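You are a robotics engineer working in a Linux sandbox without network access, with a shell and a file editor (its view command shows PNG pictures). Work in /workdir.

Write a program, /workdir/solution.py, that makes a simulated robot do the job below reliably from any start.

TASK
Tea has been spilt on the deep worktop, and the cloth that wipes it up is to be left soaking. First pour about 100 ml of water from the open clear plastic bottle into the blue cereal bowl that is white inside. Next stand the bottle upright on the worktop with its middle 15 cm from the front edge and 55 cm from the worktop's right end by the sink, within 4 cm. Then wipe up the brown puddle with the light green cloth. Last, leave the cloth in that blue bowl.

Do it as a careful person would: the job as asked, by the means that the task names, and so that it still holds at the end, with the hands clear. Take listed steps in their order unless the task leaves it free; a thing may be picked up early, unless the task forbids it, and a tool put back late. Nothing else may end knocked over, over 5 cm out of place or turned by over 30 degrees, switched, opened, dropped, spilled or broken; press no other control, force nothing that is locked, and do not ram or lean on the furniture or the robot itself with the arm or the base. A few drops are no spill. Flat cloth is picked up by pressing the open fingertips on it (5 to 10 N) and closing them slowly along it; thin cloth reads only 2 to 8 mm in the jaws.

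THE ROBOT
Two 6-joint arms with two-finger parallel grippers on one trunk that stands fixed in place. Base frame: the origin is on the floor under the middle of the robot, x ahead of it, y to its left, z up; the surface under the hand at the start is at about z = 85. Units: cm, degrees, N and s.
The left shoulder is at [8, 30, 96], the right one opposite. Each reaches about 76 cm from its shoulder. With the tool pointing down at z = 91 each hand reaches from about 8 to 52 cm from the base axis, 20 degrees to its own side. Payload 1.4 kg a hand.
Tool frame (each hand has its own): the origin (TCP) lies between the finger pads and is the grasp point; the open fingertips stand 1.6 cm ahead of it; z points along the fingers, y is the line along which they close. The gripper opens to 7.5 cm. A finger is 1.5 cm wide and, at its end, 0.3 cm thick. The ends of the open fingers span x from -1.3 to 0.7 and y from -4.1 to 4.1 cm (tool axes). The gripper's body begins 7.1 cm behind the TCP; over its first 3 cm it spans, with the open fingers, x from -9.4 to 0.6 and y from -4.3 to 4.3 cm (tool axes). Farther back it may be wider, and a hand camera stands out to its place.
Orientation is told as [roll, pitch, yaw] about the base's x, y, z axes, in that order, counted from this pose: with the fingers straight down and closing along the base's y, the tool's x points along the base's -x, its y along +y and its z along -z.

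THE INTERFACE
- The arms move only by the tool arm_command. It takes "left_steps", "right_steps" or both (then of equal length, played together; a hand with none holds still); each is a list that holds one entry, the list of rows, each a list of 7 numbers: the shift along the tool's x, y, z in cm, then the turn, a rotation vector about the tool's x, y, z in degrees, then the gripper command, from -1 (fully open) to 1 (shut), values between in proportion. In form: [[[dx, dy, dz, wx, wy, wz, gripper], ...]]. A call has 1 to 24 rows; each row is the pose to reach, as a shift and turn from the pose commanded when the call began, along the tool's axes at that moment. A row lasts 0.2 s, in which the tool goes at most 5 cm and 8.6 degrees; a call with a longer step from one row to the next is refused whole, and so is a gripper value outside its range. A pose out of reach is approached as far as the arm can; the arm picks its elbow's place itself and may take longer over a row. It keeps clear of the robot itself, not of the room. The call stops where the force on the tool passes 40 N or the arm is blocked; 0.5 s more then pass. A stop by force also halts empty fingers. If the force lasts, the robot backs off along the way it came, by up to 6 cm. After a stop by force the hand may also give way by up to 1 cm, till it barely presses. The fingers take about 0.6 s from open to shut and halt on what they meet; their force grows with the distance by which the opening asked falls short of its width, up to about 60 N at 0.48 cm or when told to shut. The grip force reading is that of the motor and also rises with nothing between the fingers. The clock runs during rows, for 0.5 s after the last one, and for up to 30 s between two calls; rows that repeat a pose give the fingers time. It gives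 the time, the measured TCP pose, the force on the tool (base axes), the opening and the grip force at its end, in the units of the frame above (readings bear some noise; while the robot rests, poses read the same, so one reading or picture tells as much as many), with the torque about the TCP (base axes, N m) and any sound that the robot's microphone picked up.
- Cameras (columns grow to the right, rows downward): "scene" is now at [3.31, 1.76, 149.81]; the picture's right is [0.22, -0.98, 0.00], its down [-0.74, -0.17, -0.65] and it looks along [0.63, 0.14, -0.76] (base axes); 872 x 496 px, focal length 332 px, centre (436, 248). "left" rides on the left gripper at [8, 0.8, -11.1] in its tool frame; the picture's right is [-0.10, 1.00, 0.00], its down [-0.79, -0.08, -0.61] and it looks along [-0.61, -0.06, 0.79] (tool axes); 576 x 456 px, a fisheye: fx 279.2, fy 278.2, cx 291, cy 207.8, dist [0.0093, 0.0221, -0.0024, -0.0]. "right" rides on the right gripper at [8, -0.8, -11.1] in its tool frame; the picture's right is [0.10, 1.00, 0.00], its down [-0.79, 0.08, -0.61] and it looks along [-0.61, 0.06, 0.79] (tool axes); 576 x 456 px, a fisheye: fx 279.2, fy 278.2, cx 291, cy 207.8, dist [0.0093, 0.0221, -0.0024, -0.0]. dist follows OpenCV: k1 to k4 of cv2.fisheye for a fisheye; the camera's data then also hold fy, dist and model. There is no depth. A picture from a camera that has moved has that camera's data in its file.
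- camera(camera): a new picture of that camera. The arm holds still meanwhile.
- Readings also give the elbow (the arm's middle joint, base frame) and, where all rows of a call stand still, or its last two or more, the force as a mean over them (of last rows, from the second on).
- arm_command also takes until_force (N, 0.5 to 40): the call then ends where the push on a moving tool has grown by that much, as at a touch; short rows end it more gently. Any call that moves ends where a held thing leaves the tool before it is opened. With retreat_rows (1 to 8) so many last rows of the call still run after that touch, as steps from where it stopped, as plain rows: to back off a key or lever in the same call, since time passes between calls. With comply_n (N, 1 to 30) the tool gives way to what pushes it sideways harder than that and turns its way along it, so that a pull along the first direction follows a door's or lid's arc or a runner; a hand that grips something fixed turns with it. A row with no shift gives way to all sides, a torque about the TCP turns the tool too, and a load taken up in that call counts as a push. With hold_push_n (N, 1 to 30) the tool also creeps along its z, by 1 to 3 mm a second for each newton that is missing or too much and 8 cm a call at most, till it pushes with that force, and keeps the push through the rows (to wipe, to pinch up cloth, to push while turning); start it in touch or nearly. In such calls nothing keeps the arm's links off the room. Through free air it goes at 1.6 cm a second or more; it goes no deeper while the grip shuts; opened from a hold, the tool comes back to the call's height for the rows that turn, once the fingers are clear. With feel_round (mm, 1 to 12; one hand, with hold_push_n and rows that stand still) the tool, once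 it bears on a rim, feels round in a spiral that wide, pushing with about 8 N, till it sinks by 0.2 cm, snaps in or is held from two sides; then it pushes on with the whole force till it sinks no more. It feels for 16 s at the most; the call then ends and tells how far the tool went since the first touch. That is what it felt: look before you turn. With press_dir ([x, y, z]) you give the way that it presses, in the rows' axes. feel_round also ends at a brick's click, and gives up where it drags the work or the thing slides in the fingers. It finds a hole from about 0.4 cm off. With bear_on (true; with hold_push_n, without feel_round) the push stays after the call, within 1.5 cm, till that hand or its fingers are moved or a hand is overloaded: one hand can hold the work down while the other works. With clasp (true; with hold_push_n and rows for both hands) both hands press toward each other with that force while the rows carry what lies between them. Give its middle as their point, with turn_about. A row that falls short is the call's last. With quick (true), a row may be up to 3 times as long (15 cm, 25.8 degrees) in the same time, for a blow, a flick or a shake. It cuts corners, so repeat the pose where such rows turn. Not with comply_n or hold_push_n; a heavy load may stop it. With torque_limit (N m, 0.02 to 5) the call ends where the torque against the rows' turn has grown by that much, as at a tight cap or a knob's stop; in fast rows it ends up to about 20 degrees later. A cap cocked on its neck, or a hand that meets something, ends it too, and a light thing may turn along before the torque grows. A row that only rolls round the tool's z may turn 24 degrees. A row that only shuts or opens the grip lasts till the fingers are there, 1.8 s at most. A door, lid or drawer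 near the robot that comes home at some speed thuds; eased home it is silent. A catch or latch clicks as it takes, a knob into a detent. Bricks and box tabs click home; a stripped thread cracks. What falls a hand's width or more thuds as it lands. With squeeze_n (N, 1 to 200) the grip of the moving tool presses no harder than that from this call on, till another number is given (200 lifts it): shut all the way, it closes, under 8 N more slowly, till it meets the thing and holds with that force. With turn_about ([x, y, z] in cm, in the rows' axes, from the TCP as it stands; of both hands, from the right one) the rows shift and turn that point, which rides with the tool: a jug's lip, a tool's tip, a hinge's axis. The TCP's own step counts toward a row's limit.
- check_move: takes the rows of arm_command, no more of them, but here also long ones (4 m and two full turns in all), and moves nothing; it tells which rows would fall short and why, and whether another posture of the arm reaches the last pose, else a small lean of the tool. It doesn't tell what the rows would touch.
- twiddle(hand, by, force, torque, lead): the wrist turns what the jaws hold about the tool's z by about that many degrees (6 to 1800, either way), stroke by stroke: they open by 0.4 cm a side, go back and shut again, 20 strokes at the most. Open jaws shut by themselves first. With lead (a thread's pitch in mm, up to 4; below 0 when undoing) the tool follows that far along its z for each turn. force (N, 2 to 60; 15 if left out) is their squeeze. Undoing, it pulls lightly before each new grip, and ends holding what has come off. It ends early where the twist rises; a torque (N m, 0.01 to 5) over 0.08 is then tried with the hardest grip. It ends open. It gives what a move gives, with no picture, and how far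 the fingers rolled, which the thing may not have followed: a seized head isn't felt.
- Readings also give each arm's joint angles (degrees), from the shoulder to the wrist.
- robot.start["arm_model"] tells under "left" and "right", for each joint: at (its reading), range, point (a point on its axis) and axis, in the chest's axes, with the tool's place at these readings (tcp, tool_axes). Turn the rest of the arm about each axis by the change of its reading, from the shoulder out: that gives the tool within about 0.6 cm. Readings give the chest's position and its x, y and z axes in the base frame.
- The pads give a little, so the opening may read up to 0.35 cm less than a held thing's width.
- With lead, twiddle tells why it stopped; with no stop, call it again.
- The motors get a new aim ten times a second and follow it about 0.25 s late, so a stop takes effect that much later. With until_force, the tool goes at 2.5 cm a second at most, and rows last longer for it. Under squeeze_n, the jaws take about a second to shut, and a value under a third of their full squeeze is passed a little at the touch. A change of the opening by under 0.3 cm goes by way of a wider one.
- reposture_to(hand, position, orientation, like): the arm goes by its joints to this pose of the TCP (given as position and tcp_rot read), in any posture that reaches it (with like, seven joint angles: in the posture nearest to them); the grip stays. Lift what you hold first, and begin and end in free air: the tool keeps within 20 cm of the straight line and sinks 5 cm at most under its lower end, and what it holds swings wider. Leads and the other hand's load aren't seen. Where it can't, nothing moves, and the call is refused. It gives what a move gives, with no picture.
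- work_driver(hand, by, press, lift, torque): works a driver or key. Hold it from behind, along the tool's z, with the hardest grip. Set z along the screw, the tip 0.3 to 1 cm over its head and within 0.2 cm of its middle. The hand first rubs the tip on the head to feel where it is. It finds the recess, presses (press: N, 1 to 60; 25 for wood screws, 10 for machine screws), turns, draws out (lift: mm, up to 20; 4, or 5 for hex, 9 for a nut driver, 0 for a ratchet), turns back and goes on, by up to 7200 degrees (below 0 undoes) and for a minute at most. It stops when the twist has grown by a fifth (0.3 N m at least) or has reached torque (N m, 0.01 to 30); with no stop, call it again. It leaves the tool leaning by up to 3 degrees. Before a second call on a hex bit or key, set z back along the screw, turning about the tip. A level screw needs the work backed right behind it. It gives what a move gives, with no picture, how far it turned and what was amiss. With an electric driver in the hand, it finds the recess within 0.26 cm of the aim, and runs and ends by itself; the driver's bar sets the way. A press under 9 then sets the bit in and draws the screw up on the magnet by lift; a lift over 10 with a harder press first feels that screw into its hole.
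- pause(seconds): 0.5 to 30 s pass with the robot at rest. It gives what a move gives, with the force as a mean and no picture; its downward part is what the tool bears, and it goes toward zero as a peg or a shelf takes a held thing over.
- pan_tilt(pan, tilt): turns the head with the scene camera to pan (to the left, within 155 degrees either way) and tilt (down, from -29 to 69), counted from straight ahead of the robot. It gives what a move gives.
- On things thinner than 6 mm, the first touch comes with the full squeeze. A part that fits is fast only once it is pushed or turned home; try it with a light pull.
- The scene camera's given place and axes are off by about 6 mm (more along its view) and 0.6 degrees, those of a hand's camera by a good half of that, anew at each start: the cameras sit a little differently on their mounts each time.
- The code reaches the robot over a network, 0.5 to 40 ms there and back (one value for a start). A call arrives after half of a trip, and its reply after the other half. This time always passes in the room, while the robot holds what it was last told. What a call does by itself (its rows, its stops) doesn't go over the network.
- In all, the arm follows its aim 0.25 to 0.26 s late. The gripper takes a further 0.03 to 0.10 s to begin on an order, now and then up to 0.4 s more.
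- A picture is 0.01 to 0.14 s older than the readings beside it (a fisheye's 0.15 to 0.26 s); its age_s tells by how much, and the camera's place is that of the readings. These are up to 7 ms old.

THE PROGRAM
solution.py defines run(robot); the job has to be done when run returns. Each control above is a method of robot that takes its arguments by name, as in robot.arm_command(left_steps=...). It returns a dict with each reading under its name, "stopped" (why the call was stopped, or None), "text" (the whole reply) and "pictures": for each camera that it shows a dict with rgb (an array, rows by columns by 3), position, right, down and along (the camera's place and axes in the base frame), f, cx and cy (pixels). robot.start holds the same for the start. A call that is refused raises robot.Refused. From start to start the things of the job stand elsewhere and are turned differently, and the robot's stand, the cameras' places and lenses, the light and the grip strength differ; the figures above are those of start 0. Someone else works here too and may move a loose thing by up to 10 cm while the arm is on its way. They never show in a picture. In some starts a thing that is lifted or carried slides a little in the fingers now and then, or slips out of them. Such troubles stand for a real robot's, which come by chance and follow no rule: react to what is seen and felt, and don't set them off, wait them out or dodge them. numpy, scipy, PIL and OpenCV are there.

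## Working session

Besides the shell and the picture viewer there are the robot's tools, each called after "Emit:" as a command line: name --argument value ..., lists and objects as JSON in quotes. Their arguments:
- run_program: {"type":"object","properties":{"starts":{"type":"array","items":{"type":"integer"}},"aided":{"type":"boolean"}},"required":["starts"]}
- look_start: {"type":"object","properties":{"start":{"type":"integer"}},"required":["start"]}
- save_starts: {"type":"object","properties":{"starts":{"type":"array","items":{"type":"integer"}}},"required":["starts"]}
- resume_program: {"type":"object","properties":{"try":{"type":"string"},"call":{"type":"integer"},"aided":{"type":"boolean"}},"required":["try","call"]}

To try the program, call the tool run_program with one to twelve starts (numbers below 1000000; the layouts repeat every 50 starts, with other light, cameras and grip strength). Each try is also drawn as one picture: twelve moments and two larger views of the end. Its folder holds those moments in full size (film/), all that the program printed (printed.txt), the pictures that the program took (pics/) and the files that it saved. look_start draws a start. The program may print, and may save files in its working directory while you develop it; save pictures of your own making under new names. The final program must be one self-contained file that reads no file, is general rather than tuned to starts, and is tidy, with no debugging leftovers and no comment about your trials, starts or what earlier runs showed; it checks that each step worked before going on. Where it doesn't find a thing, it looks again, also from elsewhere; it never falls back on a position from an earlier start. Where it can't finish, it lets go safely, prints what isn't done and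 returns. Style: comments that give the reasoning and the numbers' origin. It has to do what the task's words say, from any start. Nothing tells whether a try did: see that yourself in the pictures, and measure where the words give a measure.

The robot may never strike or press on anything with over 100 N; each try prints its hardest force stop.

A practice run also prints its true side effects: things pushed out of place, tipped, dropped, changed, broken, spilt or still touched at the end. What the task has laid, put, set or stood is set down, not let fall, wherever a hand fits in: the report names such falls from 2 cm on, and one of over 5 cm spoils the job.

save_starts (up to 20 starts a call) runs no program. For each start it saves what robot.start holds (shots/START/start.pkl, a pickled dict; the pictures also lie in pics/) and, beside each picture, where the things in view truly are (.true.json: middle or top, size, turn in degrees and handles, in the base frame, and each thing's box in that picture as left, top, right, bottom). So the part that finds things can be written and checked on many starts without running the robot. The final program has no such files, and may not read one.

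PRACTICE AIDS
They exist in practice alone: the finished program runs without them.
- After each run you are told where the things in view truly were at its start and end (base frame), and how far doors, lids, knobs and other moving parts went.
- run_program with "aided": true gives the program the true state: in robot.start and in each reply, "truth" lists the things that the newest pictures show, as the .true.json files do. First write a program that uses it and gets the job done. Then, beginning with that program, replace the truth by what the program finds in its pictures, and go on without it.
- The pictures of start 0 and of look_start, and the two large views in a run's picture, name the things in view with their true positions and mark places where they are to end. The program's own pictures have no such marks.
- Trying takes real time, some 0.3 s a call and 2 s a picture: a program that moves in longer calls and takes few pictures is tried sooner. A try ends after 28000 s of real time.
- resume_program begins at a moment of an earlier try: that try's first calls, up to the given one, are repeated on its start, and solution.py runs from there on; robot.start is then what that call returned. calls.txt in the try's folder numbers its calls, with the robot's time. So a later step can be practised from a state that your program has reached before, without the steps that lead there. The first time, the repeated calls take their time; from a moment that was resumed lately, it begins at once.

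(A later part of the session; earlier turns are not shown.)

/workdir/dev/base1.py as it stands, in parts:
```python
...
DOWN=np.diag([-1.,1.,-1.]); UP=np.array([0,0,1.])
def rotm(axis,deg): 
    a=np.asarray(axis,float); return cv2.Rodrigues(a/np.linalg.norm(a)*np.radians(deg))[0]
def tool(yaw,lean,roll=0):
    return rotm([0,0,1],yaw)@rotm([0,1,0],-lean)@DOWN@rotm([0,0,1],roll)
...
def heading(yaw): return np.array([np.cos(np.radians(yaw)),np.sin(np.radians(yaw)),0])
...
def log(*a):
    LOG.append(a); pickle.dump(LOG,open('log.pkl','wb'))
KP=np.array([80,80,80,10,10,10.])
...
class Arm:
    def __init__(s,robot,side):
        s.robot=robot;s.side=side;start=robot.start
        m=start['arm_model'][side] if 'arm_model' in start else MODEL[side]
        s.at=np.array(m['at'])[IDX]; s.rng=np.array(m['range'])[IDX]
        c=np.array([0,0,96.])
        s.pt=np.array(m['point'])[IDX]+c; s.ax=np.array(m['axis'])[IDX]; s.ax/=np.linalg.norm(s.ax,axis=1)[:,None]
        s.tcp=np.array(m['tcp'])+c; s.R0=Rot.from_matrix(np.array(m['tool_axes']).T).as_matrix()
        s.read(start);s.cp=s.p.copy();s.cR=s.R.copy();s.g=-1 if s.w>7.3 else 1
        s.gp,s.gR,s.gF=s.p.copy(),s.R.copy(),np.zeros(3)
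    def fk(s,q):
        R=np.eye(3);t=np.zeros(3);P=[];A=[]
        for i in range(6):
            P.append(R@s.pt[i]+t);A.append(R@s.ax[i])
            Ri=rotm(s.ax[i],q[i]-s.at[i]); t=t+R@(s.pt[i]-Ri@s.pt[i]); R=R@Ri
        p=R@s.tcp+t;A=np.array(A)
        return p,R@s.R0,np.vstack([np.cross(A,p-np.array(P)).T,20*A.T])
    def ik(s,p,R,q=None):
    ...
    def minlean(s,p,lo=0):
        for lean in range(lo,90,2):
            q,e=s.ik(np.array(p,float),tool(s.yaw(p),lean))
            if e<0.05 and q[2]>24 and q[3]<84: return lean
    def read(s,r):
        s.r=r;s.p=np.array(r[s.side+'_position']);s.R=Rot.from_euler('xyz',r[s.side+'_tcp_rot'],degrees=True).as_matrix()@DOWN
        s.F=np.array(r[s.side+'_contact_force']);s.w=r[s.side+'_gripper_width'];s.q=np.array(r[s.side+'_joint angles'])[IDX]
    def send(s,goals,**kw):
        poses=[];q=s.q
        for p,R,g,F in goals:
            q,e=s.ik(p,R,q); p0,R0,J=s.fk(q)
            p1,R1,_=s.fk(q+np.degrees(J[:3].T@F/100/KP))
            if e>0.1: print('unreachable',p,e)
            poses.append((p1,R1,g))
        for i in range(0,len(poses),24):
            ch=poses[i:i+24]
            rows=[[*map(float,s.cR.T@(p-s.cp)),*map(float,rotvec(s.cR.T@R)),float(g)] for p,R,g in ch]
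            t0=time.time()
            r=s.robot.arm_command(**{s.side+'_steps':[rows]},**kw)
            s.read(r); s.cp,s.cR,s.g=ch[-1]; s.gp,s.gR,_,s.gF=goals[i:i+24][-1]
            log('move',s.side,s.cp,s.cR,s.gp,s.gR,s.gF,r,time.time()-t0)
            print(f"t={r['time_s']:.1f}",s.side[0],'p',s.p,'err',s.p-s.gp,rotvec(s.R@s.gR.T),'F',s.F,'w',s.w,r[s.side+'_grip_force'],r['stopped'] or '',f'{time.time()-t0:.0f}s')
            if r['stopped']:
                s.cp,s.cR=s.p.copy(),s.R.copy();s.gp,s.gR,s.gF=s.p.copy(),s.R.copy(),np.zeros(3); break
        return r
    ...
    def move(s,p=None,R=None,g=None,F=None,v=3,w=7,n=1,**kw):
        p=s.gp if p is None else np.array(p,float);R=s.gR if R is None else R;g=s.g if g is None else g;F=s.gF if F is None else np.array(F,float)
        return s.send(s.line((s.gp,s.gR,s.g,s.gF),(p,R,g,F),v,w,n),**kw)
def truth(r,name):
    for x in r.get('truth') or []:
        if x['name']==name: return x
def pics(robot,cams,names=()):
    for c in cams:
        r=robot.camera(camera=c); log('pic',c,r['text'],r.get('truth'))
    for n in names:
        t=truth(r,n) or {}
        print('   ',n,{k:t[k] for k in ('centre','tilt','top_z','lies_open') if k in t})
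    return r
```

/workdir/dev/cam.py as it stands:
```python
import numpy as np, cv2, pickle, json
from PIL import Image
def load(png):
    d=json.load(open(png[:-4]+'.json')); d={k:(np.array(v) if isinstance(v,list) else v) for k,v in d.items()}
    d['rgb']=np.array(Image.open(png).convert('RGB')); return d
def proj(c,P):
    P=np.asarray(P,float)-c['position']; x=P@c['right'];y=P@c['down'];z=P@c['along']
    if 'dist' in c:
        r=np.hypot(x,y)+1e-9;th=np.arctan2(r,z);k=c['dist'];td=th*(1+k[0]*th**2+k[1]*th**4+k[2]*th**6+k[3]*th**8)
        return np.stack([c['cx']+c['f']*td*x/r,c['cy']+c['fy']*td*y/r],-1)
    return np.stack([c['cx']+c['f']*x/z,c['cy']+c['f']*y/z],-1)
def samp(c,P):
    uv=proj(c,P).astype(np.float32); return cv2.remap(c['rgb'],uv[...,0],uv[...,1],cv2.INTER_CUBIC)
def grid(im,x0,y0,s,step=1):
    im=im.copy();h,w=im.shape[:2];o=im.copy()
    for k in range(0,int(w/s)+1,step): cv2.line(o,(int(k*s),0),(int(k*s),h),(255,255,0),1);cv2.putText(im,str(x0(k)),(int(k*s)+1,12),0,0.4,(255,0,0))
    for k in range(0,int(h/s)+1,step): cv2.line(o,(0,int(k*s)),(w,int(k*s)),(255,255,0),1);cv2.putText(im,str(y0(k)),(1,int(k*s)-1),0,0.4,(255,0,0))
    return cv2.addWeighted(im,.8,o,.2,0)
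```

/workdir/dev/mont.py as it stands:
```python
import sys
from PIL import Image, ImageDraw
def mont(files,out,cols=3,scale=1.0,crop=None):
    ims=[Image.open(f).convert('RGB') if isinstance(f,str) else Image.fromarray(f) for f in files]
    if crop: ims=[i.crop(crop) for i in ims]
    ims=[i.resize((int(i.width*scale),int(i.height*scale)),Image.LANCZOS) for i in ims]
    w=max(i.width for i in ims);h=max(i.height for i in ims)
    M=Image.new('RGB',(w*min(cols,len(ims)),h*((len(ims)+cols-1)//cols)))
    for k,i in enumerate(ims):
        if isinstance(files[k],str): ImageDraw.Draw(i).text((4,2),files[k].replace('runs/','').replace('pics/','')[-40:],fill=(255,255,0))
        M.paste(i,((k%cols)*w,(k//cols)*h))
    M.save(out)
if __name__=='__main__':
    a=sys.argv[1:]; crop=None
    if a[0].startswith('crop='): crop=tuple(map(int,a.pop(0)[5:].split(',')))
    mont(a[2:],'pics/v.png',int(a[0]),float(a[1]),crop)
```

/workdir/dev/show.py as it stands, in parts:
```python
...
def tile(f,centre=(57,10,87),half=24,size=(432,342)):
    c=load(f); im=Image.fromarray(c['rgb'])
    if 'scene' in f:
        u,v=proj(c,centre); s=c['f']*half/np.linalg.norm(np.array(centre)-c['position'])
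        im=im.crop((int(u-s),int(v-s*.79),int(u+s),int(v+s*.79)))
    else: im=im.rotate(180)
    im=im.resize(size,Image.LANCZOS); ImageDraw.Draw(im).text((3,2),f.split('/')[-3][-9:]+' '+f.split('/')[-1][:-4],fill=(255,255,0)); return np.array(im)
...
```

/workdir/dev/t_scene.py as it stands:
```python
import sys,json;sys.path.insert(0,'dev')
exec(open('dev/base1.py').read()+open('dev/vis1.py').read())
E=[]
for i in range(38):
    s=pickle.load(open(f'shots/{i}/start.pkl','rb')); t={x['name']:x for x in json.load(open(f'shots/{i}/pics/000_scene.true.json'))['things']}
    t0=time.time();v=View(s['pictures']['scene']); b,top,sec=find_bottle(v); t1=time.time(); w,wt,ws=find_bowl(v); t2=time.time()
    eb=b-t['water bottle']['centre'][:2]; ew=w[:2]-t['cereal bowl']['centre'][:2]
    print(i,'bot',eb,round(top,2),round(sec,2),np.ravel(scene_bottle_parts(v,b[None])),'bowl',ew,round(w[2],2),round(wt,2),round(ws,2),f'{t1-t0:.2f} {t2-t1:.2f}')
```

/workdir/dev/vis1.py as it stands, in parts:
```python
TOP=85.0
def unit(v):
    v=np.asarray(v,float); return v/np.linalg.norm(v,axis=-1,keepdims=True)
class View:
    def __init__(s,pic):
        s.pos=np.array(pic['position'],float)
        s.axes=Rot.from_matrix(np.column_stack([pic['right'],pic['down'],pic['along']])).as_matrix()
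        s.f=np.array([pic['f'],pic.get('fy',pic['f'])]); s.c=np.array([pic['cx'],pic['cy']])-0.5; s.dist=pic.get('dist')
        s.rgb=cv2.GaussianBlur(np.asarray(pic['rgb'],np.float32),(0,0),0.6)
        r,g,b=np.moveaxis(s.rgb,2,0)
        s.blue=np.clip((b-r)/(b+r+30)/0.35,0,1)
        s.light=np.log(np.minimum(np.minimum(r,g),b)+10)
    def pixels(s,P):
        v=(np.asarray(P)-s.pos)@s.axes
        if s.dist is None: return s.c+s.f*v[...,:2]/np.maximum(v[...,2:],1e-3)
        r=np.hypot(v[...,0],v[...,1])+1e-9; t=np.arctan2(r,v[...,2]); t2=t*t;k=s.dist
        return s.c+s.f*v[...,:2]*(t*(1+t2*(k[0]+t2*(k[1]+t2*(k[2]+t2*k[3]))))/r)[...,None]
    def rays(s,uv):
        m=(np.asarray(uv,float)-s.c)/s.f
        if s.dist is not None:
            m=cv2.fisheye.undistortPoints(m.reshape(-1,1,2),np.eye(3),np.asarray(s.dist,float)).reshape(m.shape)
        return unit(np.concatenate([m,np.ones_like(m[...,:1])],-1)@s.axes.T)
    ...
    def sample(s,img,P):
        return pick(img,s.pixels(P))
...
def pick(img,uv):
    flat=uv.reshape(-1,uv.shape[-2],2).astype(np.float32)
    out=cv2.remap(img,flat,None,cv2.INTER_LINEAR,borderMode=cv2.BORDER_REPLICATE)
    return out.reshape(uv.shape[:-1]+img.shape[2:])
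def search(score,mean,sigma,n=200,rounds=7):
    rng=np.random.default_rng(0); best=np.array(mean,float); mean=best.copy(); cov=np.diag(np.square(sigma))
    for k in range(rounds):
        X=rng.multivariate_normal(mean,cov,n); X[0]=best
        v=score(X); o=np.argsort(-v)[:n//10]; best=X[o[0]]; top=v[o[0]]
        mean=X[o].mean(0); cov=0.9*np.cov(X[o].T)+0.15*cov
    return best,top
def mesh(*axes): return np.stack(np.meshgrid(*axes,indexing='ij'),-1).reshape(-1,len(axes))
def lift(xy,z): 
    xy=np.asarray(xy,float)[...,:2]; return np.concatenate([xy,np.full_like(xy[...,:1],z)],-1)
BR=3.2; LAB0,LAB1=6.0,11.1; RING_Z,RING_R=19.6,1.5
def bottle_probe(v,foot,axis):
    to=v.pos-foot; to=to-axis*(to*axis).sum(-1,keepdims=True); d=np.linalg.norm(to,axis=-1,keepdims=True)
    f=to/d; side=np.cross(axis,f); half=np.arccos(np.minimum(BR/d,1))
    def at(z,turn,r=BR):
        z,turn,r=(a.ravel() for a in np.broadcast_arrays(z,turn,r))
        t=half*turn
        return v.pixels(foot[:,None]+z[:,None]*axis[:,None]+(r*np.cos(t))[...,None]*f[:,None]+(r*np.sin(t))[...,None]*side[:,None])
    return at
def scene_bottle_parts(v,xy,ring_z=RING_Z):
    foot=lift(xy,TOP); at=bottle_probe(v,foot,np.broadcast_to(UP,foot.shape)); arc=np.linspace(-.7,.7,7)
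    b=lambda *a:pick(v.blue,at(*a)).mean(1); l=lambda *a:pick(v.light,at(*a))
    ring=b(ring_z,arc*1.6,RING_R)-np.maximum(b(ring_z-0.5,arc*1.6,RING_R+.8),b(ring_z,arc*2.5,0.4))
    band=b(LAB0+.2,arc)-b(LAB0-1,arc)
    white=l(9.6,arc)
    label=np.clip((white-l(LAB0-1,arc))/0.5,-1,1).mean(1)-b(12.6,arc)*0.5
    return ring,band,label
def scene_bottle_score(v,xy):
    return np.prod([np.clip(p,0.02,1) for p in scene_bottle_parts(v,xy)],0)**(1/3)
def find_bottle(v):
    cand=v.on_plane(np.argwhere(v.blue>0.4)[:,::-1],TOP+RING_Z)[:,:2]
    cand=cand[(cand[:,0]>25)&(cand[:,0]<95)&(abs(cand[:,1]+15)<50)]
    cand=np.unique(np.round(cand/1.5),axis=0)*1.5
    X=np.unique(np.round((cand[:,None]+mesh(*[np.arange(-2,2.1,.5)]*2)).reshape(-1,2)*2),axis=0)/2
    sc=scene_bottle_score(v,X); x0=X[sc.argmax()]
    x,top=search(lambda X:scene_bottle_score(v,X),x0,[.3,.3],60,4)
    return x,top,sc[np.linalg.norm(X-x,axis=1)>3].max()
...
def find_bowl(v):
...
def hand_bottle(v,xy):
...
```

View /workdir/pics/v.png

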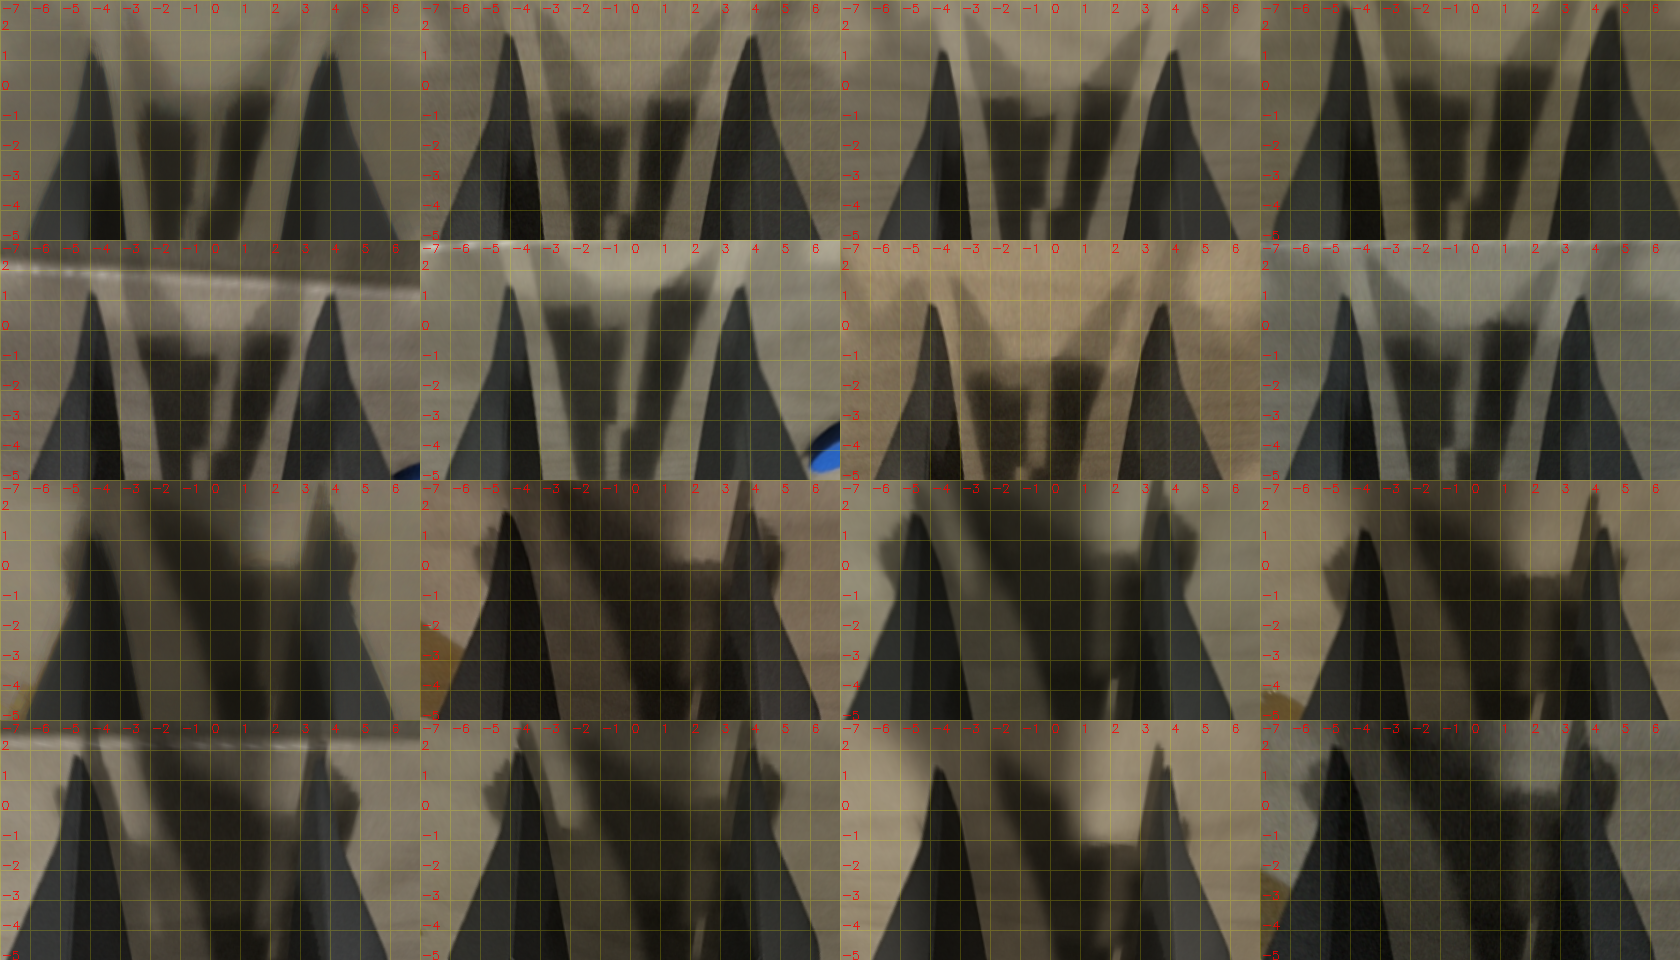

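```bash
cd /workdir; python3 - <<'E'
s=open('dev/vis1.py').read()
s=s.replace("def __init__(s,pic):","def __init__(s,pic,cast=None,turn=None,shift=None):")
s=s.replace("""        s.blue=np.clip((b-r)/(b+r+30)/0.35,0,1)
""","""        if turn is not None: s.axes=s.axes@turn
        if shift is not None: s.pos=s.pos+s.axes@shift
        if cast is None:
            uv=s.pixels(lift(mesh(np.arange(42,70,1.),np.arange(-50,50,1.)),TOP)); c=pick(s.rgb,uv[(abs(uv-s.c)<.9*s.c).all(1)])
            if s.dist is not None: c=pick(s.rgb,s.pixels(lift(s.pos[:2]+mesh(np.arange(9,14,.5),np.r_[-16:-8:.5,8:16:.5]),TOP)))
            c=c[c[:,1]>0.6*np.median(c[:,1])]; cast=np.median(c/c[:,1:2],0)
        s.cast=cast; s.rgb/=cast.astype(np.float32)
        s.tint=np.log((b+10)/(r+10))
        s.blue=np.clip((s.tint-0.3)/0.7,0,1)
""")
s=s.replace("RING_Z,RING_R=19.6,1.5","RING_Z,RING_R=19.9,1.5")
a=s.index("def scene_bottle_parts");b=s.index("def find_bottle")
s=s[:a]+'''def scene_bottle_parts(v,xy,ring_z=RING_Z):
    foot=lift(xy,TOP); at=bottle_probe(v,foot,np.broadcast_to(UP,foot.shape)); arc=np.linspace(-.7,.7,7)
    b=lambda *a:pick(v.blue,at(*a)); l=lambda *a:pick(v.light,at(*a))
    grey=lambda *a:np.clip(1.5-abs(pick(v.tint,at(*a))-0.27)/0.14,0,1).mean(1)
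    ring=np.clip(b(ring_z,arc*1.6,RING_R)-b(ring_z-0.5,arc*1.6,RING_R+.8),0,0.5).mean(1)*2
    label=np.clip((np.maximum(l(10.2,arc),l(8.6,arc))-l(LAB0-1.5,arc))/0.45,-1,1).mean(1)
    water=grey(np.array([[1.5],[3.5],[5],[12.5],[15.5]]),arc)
    return ring,label,water
def scene_bottle_score(v,xy):
    return np.prod([np.clip(p,0.0,1) for p in scene_bottle_parts(v,xy)],0)
'''+s[b:]
s=s.replace("v.blue>0.4","v.blue>0.25")
s+='''
def finger_fit(v,p,R):
    edges=[((.5,4.15,1.2),(.5,4.6,-1.2),(0,1,0)),((.5,4.7,-1.5),(.5,6.2,-5),(0,1,.4)),((-1,3.75,1.),(-3.2,3.75,-2.),(0,-1,0)),((.5,3.85,1.45),(.5,4.05,1.45),(0,0,1.5))]
    P=np.vstack([np.linspace(a,b,10)*[1,k,1] for a,b,n in edges for k in (-1,1)]); N=np.vstack([np.tile(n,(10,1))*[1,k,1] for a,b,n in edges for k in (-1,1)])
    red=np.log(v.rgb[...,0]+10)
    def score(X,e):
        at=lambda Q:v.sample(red,p+(Q-X[:,None])@R.T)
        return np.tanh(3*(at(P+e*N)-at(P-e*N))).mean(1)
    x,_=search(lambda X:score(X,.2),[0,0,0],[.35]*3,300,4)
    x,top=search(lambda X:score(X,.05),x,[.15]*3,200,6)
    return v.axes.T@R@x,x,top
def head_turn(views):
    from scipy.optimize import least_squares
    sift=cv2.SIFT_create(1500,contrastThreshold=0.02); F=[sift.detectAndCompute(np.uint8(np.clip(16*np.sqrt(v.rgb[...,1]),0,255)),None) for v in views]
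    pairs=[]
    for i in range(len(views)):
        for j in range(i):
            m=[a for a,b in cv2.BFMatcher().knnMatch(F[i][1],F[j][1],k=2) if a.distance<.8*b.distance]
            A,B=views[i],views[j]
            ra=A.rays([F[i][0][a.queryIdx].pt for a in m]); rb=B.rays([F[j][0][a.trainIdx].pt for a in m])
            hit=A.pos+ra*((TOP+3-A.pos[2])/ra[:,2:])
            ok=(np.linalg.norm(unit(hit-B.pos)-rb,axis=1)<.04)&(ra[:,2]<0)&(hit[:,0]>42)&(hit[:,0]<120)
            pairs.append((A,B,ra[ok]@A.axes,rb[ok]@B.axes))
    def res(x):
        T=cv2.Rodrigues(np.radians(x[:3]))[0]; out=[x[:3]*.1,x[3:]*.15]
        for A,B,a,b in pairs:
            ra=a@(A.axes@T).T; pa=A.pos+A.axes@x[3:]; hit=pa+ra*((TOP+3-pa[2])/ra[:,2:])
            out.append(np.degrees(unit(hit-B.pos-B.axes@x[3:])-b@(B.axes@T).T).ravel())
        return np.concatenate(out)
    r=least_squares(res,np.zeros(6),loss='cauchy',f_scale=.1)
    return cv2.Rodrigues(np.radians(r.x[:3]))[0],r.x,[len(p[2]) for p in pairs],np.median(abs(r.fun))
'''
open('dev/vis1.py','w').write(s)
E
python3 dev/t_scene.py | awk -F'bowl' '{printf "%s |%s", $1, (NR%2?" ":"\n")}'
cat > dev/t2.py <<'E'
import sys,json,glob;sys.path.insert(0,'dev')
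exec(open('dev/base1.py').read()+open('dev/vis1.py').read())
from mont import mont
from cam import load,grid
X=[]
for i in range(38):
    s=pickle.load(open(f'shots/{i}/start.pkl','rb')); v=View(s['pictures']['right'])
    p=np.array(s['right_position']);R=Rot.from_euler('xyz',s['right_tcp_rot'],degrees=True).as_matrix()@DOWN
    sh,x,top=finger_fit(v,p,R); X.append([*x,top])
    if i==0: sh0,c0=sh,v.cast
X=np.array(X);print(X.mean(0),X.std(0),X.min(0),X.max(0))
for f in ['004_start0/pics/008','004_start0/pics/011','004_start0/pics/014','005_start0/pics/008','005_start0/pics/011']:
    t0=time.time();print(f,*hand_bottle(View(load(f'runs/{f}_right.png'),c0,None,sh0),[55.5,-15]),time.time()-t0)
tiles=[]
for st,bw,fe,re in ((0,(50.6,-1.6),30,-80),(3,(67.8,-9.4),40,-85)):
    P=[load(f) for f in sorted(glob.glob(f'runs/006_start{st}/pics/*scene.png'))[1:5]]
    t0=time.time();T,x,n,m=head_turn([View(p) for p in P]);print(x,n,m,time.time()-t0)
    for p in P: print(find_bowl(View(p))[0]-[*bw,0],find_bowl(View(p,None,T,x[3:]))[0]-[*bw,0])
    v=View(P[0],None,T,x[3:]); Y,Xx=np.meshgrid(np.arange(20,-100,-1/12),np.arange(70,20,-1/12))
    tiles.append(grid(pick(P[0]['rgb'],v.pixels(lift(np.stack([Xx,Y],-1),TOP))),lambda k:20-k,lambda k:70-k,12,10))
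mont(tiles,'pics/v.png',1)
E
python3 dev/t2.py
```

```text
0 bot [-1.19 -0.83] 0.46 0.29 [0.61 1.   0.76]  | 1 bot [14.44 32.89] 0.26 0.22 [0.7  1.   0.37]  |
2 bot [-0.64 -0.42] 0.47 0.21 [0.67 0.9  0.78]  | 3 bot [21.06 35.58] 0.24 0.18 [0.66 1.   0.37]  |
4 bot [ 0.22 -0.23] 0.65 0.29 [0.86 0.99 0.77]  | 5 bot [-0.64  0.06] 0.48 0.23 [0.76 0.97 0.65]  |
6 bot [0.78 0.22] 0.33 0.21 [0.51 0.99 0.66]  | 7 bot [-0.58 -0.44] 0.49 0.22 [0.71 0.93 0.74]  |
8 bot [ 0.9  -0.61] 0.45 0.28 [0.64 0.94 0.75]  | 9 bot [ 0.83 -0.62] 0.56 0.24 [0.82 0.99 0.69]  |
10 bot [14.48 34.89] 0.24 0.2 [0.65 1.   0.37]  | 11 bot [-0.94  0.49] 0.55 0.21 [0.77 0.99 0.72]  |
12 bot [ 0.04 -1.05] 0.35 0.24 [0.44 0.97 0.82]  | 13 bot [ 0.13 -1.2 ] 0.41 0.22 [0.73 0.79 0.7 ]  |
14 bot [16.87 33.36] 0.26 0.22 [0.77 0.96 0.35]  | 15 bot [-0.41 -0.25] 0.55 0.27 [0.78 0.98 0.72]  |
16 bot [ 0.12 -0.35] 0.34 0.24 [0.51 0.95 0.71]  | 17 bot [-0.93  0.77] 0.26 0.2 [0.46 0.95 0.59]  |
18 bot [-0.44  0.41] 0.44 0.26 [0.73 0.89 0.67]  | 19 bot [ 0.66 -0.45] 0.4 0.22 [0.56 0.97 0.72]  |
20 bot [-0.24  0.58] 0.45 0.24 [0.56 0.97 0.84]  | 21 bot [ 0.99 -0.01] 0.58 0.24 [0.78 0.99 0.76]  |
22 bot [10.42 18.36] 0.22 0.19 [0.67 0.91 0.36]  | 23 bot [19.6 25.5] 0.24 0.22 [0.69 0.98 0.36]  |
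24 bot [-1.26  0.73] 0.38 0.2 [0.65 0.99 0.59]  | 25 bot [-0.29 -0.5 ] 0.29 0.23 [0.55 1.   0.53]  |
26 bot [21.62 38.15] 0.27 0.18 [0.79 0.94 0.36]  | 27 bot [-0.62 -0.5 ] 0.61 0.23 [0.75 1.   0.81]  |
28 bot [ 0.69 -0.66] 0.34 0.24 [0.6  0.95 0.58]  | 29 bot [-1.72 -0.82] 0.44 0.21 [0.64 0.95 0.73]  |
30 bot [0.77 0.44] 0.4 0.17 [0.54 0.99 0.75]  | 31 bot [1.29 0.19] 0.52 0.19 [0.73 0.94 0.76]  |
32 bot [-0.33 -0.8 ] 0.41 0.21 [0.66 0.97 0.63]  | 33 bot [-1.45  0.55] 0.3 0.21 [0.48 0.97 0.64]  |
34 bot [0.27 0.54] 0.49 0.23 [0.75 0.99 0.65]  | 35 bot [-1.3   1.21] 0.45 0.26 [0.61 1.   0.75]  |
36 bot [-0.67  0.09] 0.4 0.21 [0.64 0.99 0.63]  | 37 bot [ 1.53 -1.11] 0.46 0.22 [0.76 0.97 0.62]  |
[-0.02 -0.05 -0.01  0.8 ] [0.25 0.27 0.3  0.03] [-0.78 -0.58 -0.8   0.71] [0.42 0.78 0.46 0.85]
004_start0/pics/008 [ 55.38 -15.12  86.44] [-0.06 -0.02  1.  ] 0.680449365988267 0.08472347259521484
004_start0/pics/011 [ 55.16 -15.42  86.12] [-0.03 -0.01  1.  ] 0.7105606592073285 0.07889032363891602
004_start0/pics/014 [ 55.41 -15.25  86.06] [-0.03 -0.01  1.  ] 0.7166118710505947 0.07902717590332031
005_start0/pics/008 [ 55.13 -15.41  85.89] [-0.01 -0.    1.  ] 0.6670335041215323 0.07870793342590332
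005_start0/pics/011 [ 55.07 -15.46  85.9 ] [-0.   -0.01  1.  ] 0.6675429063491721 0.0805048942565918
[ 0.28 -0.24 -0.08 -0.15 -0.97  1.33] [60, 102, 117, 126, 173, 240] 0.11576156880882585 0.5573534965515137
[-1.17  0.71  7.46] [ 0.35 -0.26  7.47]
[-1.21 -0.97  7.48] [0.36 0.29 7.47]
[-1.78 -0.19  7.42] [0.54 0.02 7.5 ]
[-1.45 -0.25  7.49] [0.41 0.05 7.49]
[ 0.06  0.67  0.   -0.35 -0.28  0.95] [75, 120, 136, 115, 165, 223] 0.09528440872240565 0.4381229877471924
[0.76 1.03 7.65] [ 0.37 -0.26  7.53]
[-0.32  0.39  7.53] [0.39 0.14 7.53]
[-0.4   0.65  7.55] [ 0.49 -0.06  7.55]
[0.02 0.66 7.6 ] [ 0.39 -0.03  7.55]
```

View /workdir/pics/v.png

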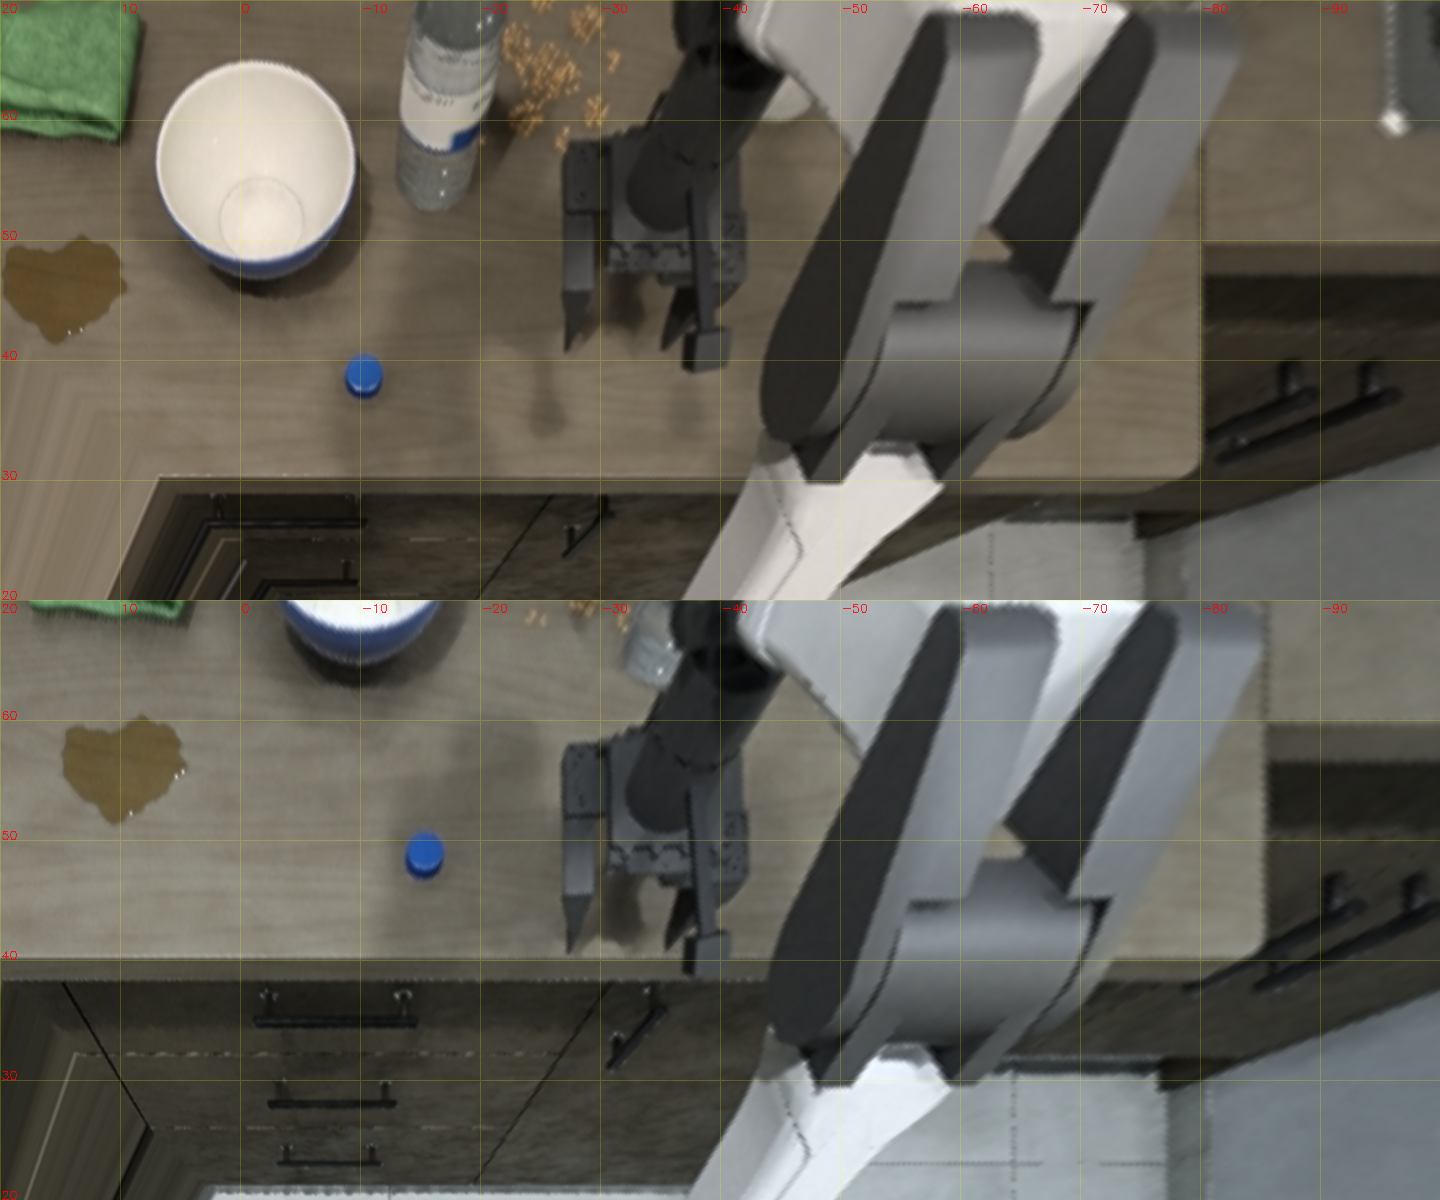

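```bash
cd /workdir; python3 - <<'E'
s=open('dev/vis1.py').read()
a=s.index("def scene_bottle_parts");b=s.index("def find_bottle")
s=s[:a]+'''def scene_bottle_parts(v,xy,ring_z=RING_Z):
    foot=lift(xy,TOP); at=bottle_probe(v,foot,np.broadcast_to(UP,foot.shape)); arc=np.linspace(-.7,.7,7)
    t=lambda *a:pick(v.tint,at(*a)); l=lambda *a:pick(v.light,at(*a))
    grey=lambda *a:np.clip(1.5-abs(t(*a)-0.27)/0.14,0,1).mean(1)
    step=lambda d,full:np.clip(d/full,-.3,1).mean(1)
    ring=step(np.minimum(t(ring_z,arc*1.6,RING_R),1)-np.maximum(t(ring_z-0.5,arc*1.6,RING_R+.8),.27),.3)
    white=np.maximum(l(10.2,arc),l(8.6,arc))
    label=step(white-np.maximum(l(LAB0-1.5,arc),l(16.5,arc*.6)),.4)
    band=step(t(LAB0+.3,arc)-np.maximum(t(LAB0-1,arc),.2),.2)
    low=np.array([[1.5],[3],[4.5]])
    water=grey(np.vstack([low,[12.5],[15.5]]),arc)-0.5*grey(low,[-1,1],BR+1)
    return ring,label,band,water
def scene_bottle_score(v,xy):
    return np.prod([np.clip(p,0.0,1) for p in scene_bottle_parts(v,xy)],0)**.25
'''+s[b:]
s=s.replace("RING_Z,RING_R=19.9,1.5","RING_Z,RING_R=19.8,1.5")
open('dev/vis1.py','w').write(s)
s=open('dev/base1.py').read()
s=s.replace("s.fk(q+np.degrees(J[:3].T@F/100/KP))","s.fk(q+s.trim+np.degrees(J[:3].T@F/100/KP))").replace("        s.read(start);","        s.trim=np.zeros(6);s.read(start);")
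s=s.replace("def truth(","""    def settle(s,tol=0.3,tries=3):
        for _ in range(tries):
            if np.linalg.norm(s.p-s.gp)<tol: break
            s.learn(); s.move(n=2)
    def learn(s):
        s.trim=np.clip(s.trim+s.ik(s.gp,s.gR)[0]-s.ik(s.p,s.R)[0],-6,6)
def truth(""")
open('dev/base1.py','w').write(s)
E
python3 dev/t_scene.py | awk -F'bowl' '{printf "%s |%s", $1, (NR%2?" ":"\n")}'
cat dev/base1.py dev/vis1.py - > solution.py <<'E'
def run(robot):
    A=Arm(robot,'right');L=Arm(robot,'left'); B=['water bottle']
    v0=View(robot.start['pictures']['right']); shift=finger_fit(v0,A.p,A.R)[0]
    A.move([34,-30,93],v=4); A.move([36,-29,99],tool(2,70),w=8)
    P=[]
    for pan,tilt in ((-45,45),(25,45),(-5,25),(-5,48)):
        robot.pan_tilt(pan=pan,tilt=tilt); r=pics(robot,['scene']); P.append(r['pictures']['scene'])
    T,x,n,m=head_turn([View(p) for p in P]); v=View(P[-1],None,T,x[3:])
    b,top,sec=find_bottle(v); bowl=find_bowl(v)[0][:2]
    print('bottle',b-truth(r,B[0])['centre'][:2],top,sec,'bowl',bowl-truth(r,'cereal bowl')['centre'][:2])
    yaw=A.yaw(b); R=tool(yaw,70); d=heading(yaw); g=lift(b,TOP+10.2); b0=b.copy()
    for gap in (12,7,4):
        A.move(g-d*gap,R); A.settle(0.35,1)
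        r=pics(robot,['right']); foot,ax,top=hand_bottle(View(r['pictures']['right'],v0.cast,None,shift),g)
        g=foot+9.5*ax; print('  hand',g-lift(truth(r,B[0])['centre'],94.5),ax,round(top,2))
    A.move(g,v=1.2); A.settle(0.3,1); pics(robot,['right'],B)
    A.move(g=1,squeeze_n=40); pics(robot,['right'],B); grip=A.p.copy(); off=grip-lift(b0,TOP+9.5)
    A.move(A.gp+[0,0,1],F=[0,0,4.3],n=5); A.move(A.gp+[0,0,7],v=1.5); pics(robot,['right','scene'],B)
    yb=A.yaw(bowl); db=heading(yb); left=np.cross(UP,db)
    tcp=lift(bowl,101)+off-left*14
    pose=lambda t:(tcp,rotm(db,-t)@tool(yb,70))
    A.move(tcp+[0,0,1.5],pose(0)[1],v=2,w=4)
    yl=L.yaw(bowl); dist=np.linalg.norm(bowl-[6,30]); p=lift([6,30],103)+heading(yl)*min(dist-21,44)
    L.move(L.gp+[-3,0,6],v=4);L.move(p,tool(yl,L.minlean(p,10)),v=4)
    pics(robot,['left','scene'],B)
    A.move(*pose(68),w=5); A.settle(0.5,2); pics(robot,['right','left','scene'],B)
    for t in (73,76,78,80,81,82,83):
        A.move(*pose(t),n=3); pics(robot,['left','scene'],B)
        robot.pause(seconds=1.5); pics(robot,['left','scene'])
    A.move(*pose(60),F=[0,0,3.4],w=5); pics(robot,['left','scene'],B)
    A.move(*pose(0),w=6); pics(robot,['right','left','scene'],B)
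    w=truth(robot.start,'deep worktop')['top']; goal=np.array([w[0]-25,w[1]-24,TOP+9.5])+off
    A.move(goal+[0,0,8],tool(A.yaw(goal),70),v=2,w=4); A.move(goal+[0,0,2.5],v=2); A.settle(0.4,2); pics(robot,['right','scene'],B)
    A.move(goal,v=0.6); A.move(F=[0,0,0],n=5); pics(robot,['right'],B)
    A.move(g=-1,n=3); pics(robot,['right'],B)
    A.move(A.gp-9*heading(A.yaw(goal)),v=1.5); pics(robot,['right','left','scene'],B+['cereal bowl'])
E
sed -i 's/^LOG=\[\]/LOG=[]\nimport builtins\ndef print(*a): builtins.print(*a,file=open("out.txt","a"))/' solution.py
```

```text
0 bot [-1.14 -0.82] 0.72 0.17 [0.75 1.   0.47 0.76]  | 1 bot [-0.99  0.06] 0.51 0.07 [0.56 0.39 0.56 0.54]  |
2 bot [-0.52 -0.48] 0.74 0.14 [0.83 0.95 0.5  0.75]  | 3 bot [-0.03  0.26] 0.4 0.27 [0.68 0.24 0.22 0.7 ]  |
4 bot [ 0.27 -0.26] 0.81 0.25 [0.94 1.   0.59 0.79]  | 5 bot [-0.22 -0.07] 0.79 0.0 [0.78 1.   0.73 0.67]  |
6 bot [0.87 0.09] 0.65 0.15 [0.64 1.   0.41 0.67]  | 7 bot [-0.32 -0.59] 0.82 0.13 [0.74 0.98 0.84 0.76]  |
8 bot [ 1.07 -0.66] 0.65 0.21 [0.8  1.   0.29 0.78]  | 9 bot [ 0.94 -0.55] 0.83 0.07 [0.89 1.   0.74 0.72]  |
10 bot [ 2.49 -1.  ] 0.54 0.22 [0.84 0.25 0.63 0.63]  | 11 bot [-0.97  0.47] 0.69 0.0 [0.88 1.   0.35 0.74]  |
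12 bot [ 0.21 -0.6 ] 0.7 0.22 [0.36 1.   0.83 0.82]  | 13 bot [ 0.  -1.2] 0.58 0.0 [0.73 0.81 0.33 0.57]  |
14 bot [ 0.43 -0.67] 0.34 0.08 [0.5  0.24 0.18 0.6 ]  | 15 bot [-0.36 -0.26] 0.74 0.26 [0.86 0.99 0.48 0.73]  |
16 bot [ 0.44 -0.34] 0.69 0.0 [0.61 1.   0.53 0.72]  | 17 bot [-0.62  0.6 ] 0.49 0.07 [0.45 1.   0.21 0.62]  |
18 bot [-0.17  0.33] 0.8 0.0 [0.78 0.94 0.8  0.68]  | 19 bot [ 0.62 -0.62] 0.61 0.18 [0.62 1.   0.3  0.73]  |
20 bot [-0.14  0.6 ] 0.78 0.16 [0.68 1.   0.62 0.85]  | 21 bot [ 1.11 -0.05] 0.87 0.12 [0.88 1.   0.86 0.78]  |
22 bot [-0.88  1.  ] 0.54 0.18 [0.22 1.   0.59 0.64]  | 23 bot [ 1.46 -0.35] 0.71 0.0 [0.41 0.97 0.9  0.7 ]  |
24 bot [-0.94  0.62] 0.71 0.0 [0.68 1.   0.62 0.61]  | 25 bot [-0.05 -0.59] 0.65 0.19 [0.69 0.96 0.5  0.54]  |
26 bot [0.5  1.12] 0.48 0.0 [0.33 0.92 0.23 0.76]  | 27 bot [-0.36 -0.51] 0.87 0.0 [0.81 0.99 0.87 0.82]  |
28 bot [ 0.92 -0.79] 0.64 0.14 [0.67 0.95 0.41 0.62]  | 29 bot [-1.53 -0.88] 0.77 0.0 [0.71 0.97 0.67 0.75]  |
30 bot [0.88 0.47] 0.79 0.0 [0.68 1.   0.74 0.76]  | 31 bot [1.45 0.22] 0.88 0.0 [0.82 0.97 0.95 0.78]  |
32 bot [-0.3  -0.81] 0.69 0.0 [0.8  1.   0.49 0.58]  | 33 bot [-1.13  0.37] 0.65 0.0 [0.54 0.98 0.49 0.67]  |
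34 bot [0.46 0.49] 0.75 0.22 [0.81 0.95 0.64 0.65]  | 35 bot [-0.9   1.12] 0.72 0.07 [0.65 1.   0.54 0.77]  |
36 bot [-0.36  0.06] 0.77 0.0 [0.68 0.96 0.83 0.65]  | 37 bot [ 1.67 -1.13] 0.82 0.02 [0.89 1.   0.78 0.64]  |
```

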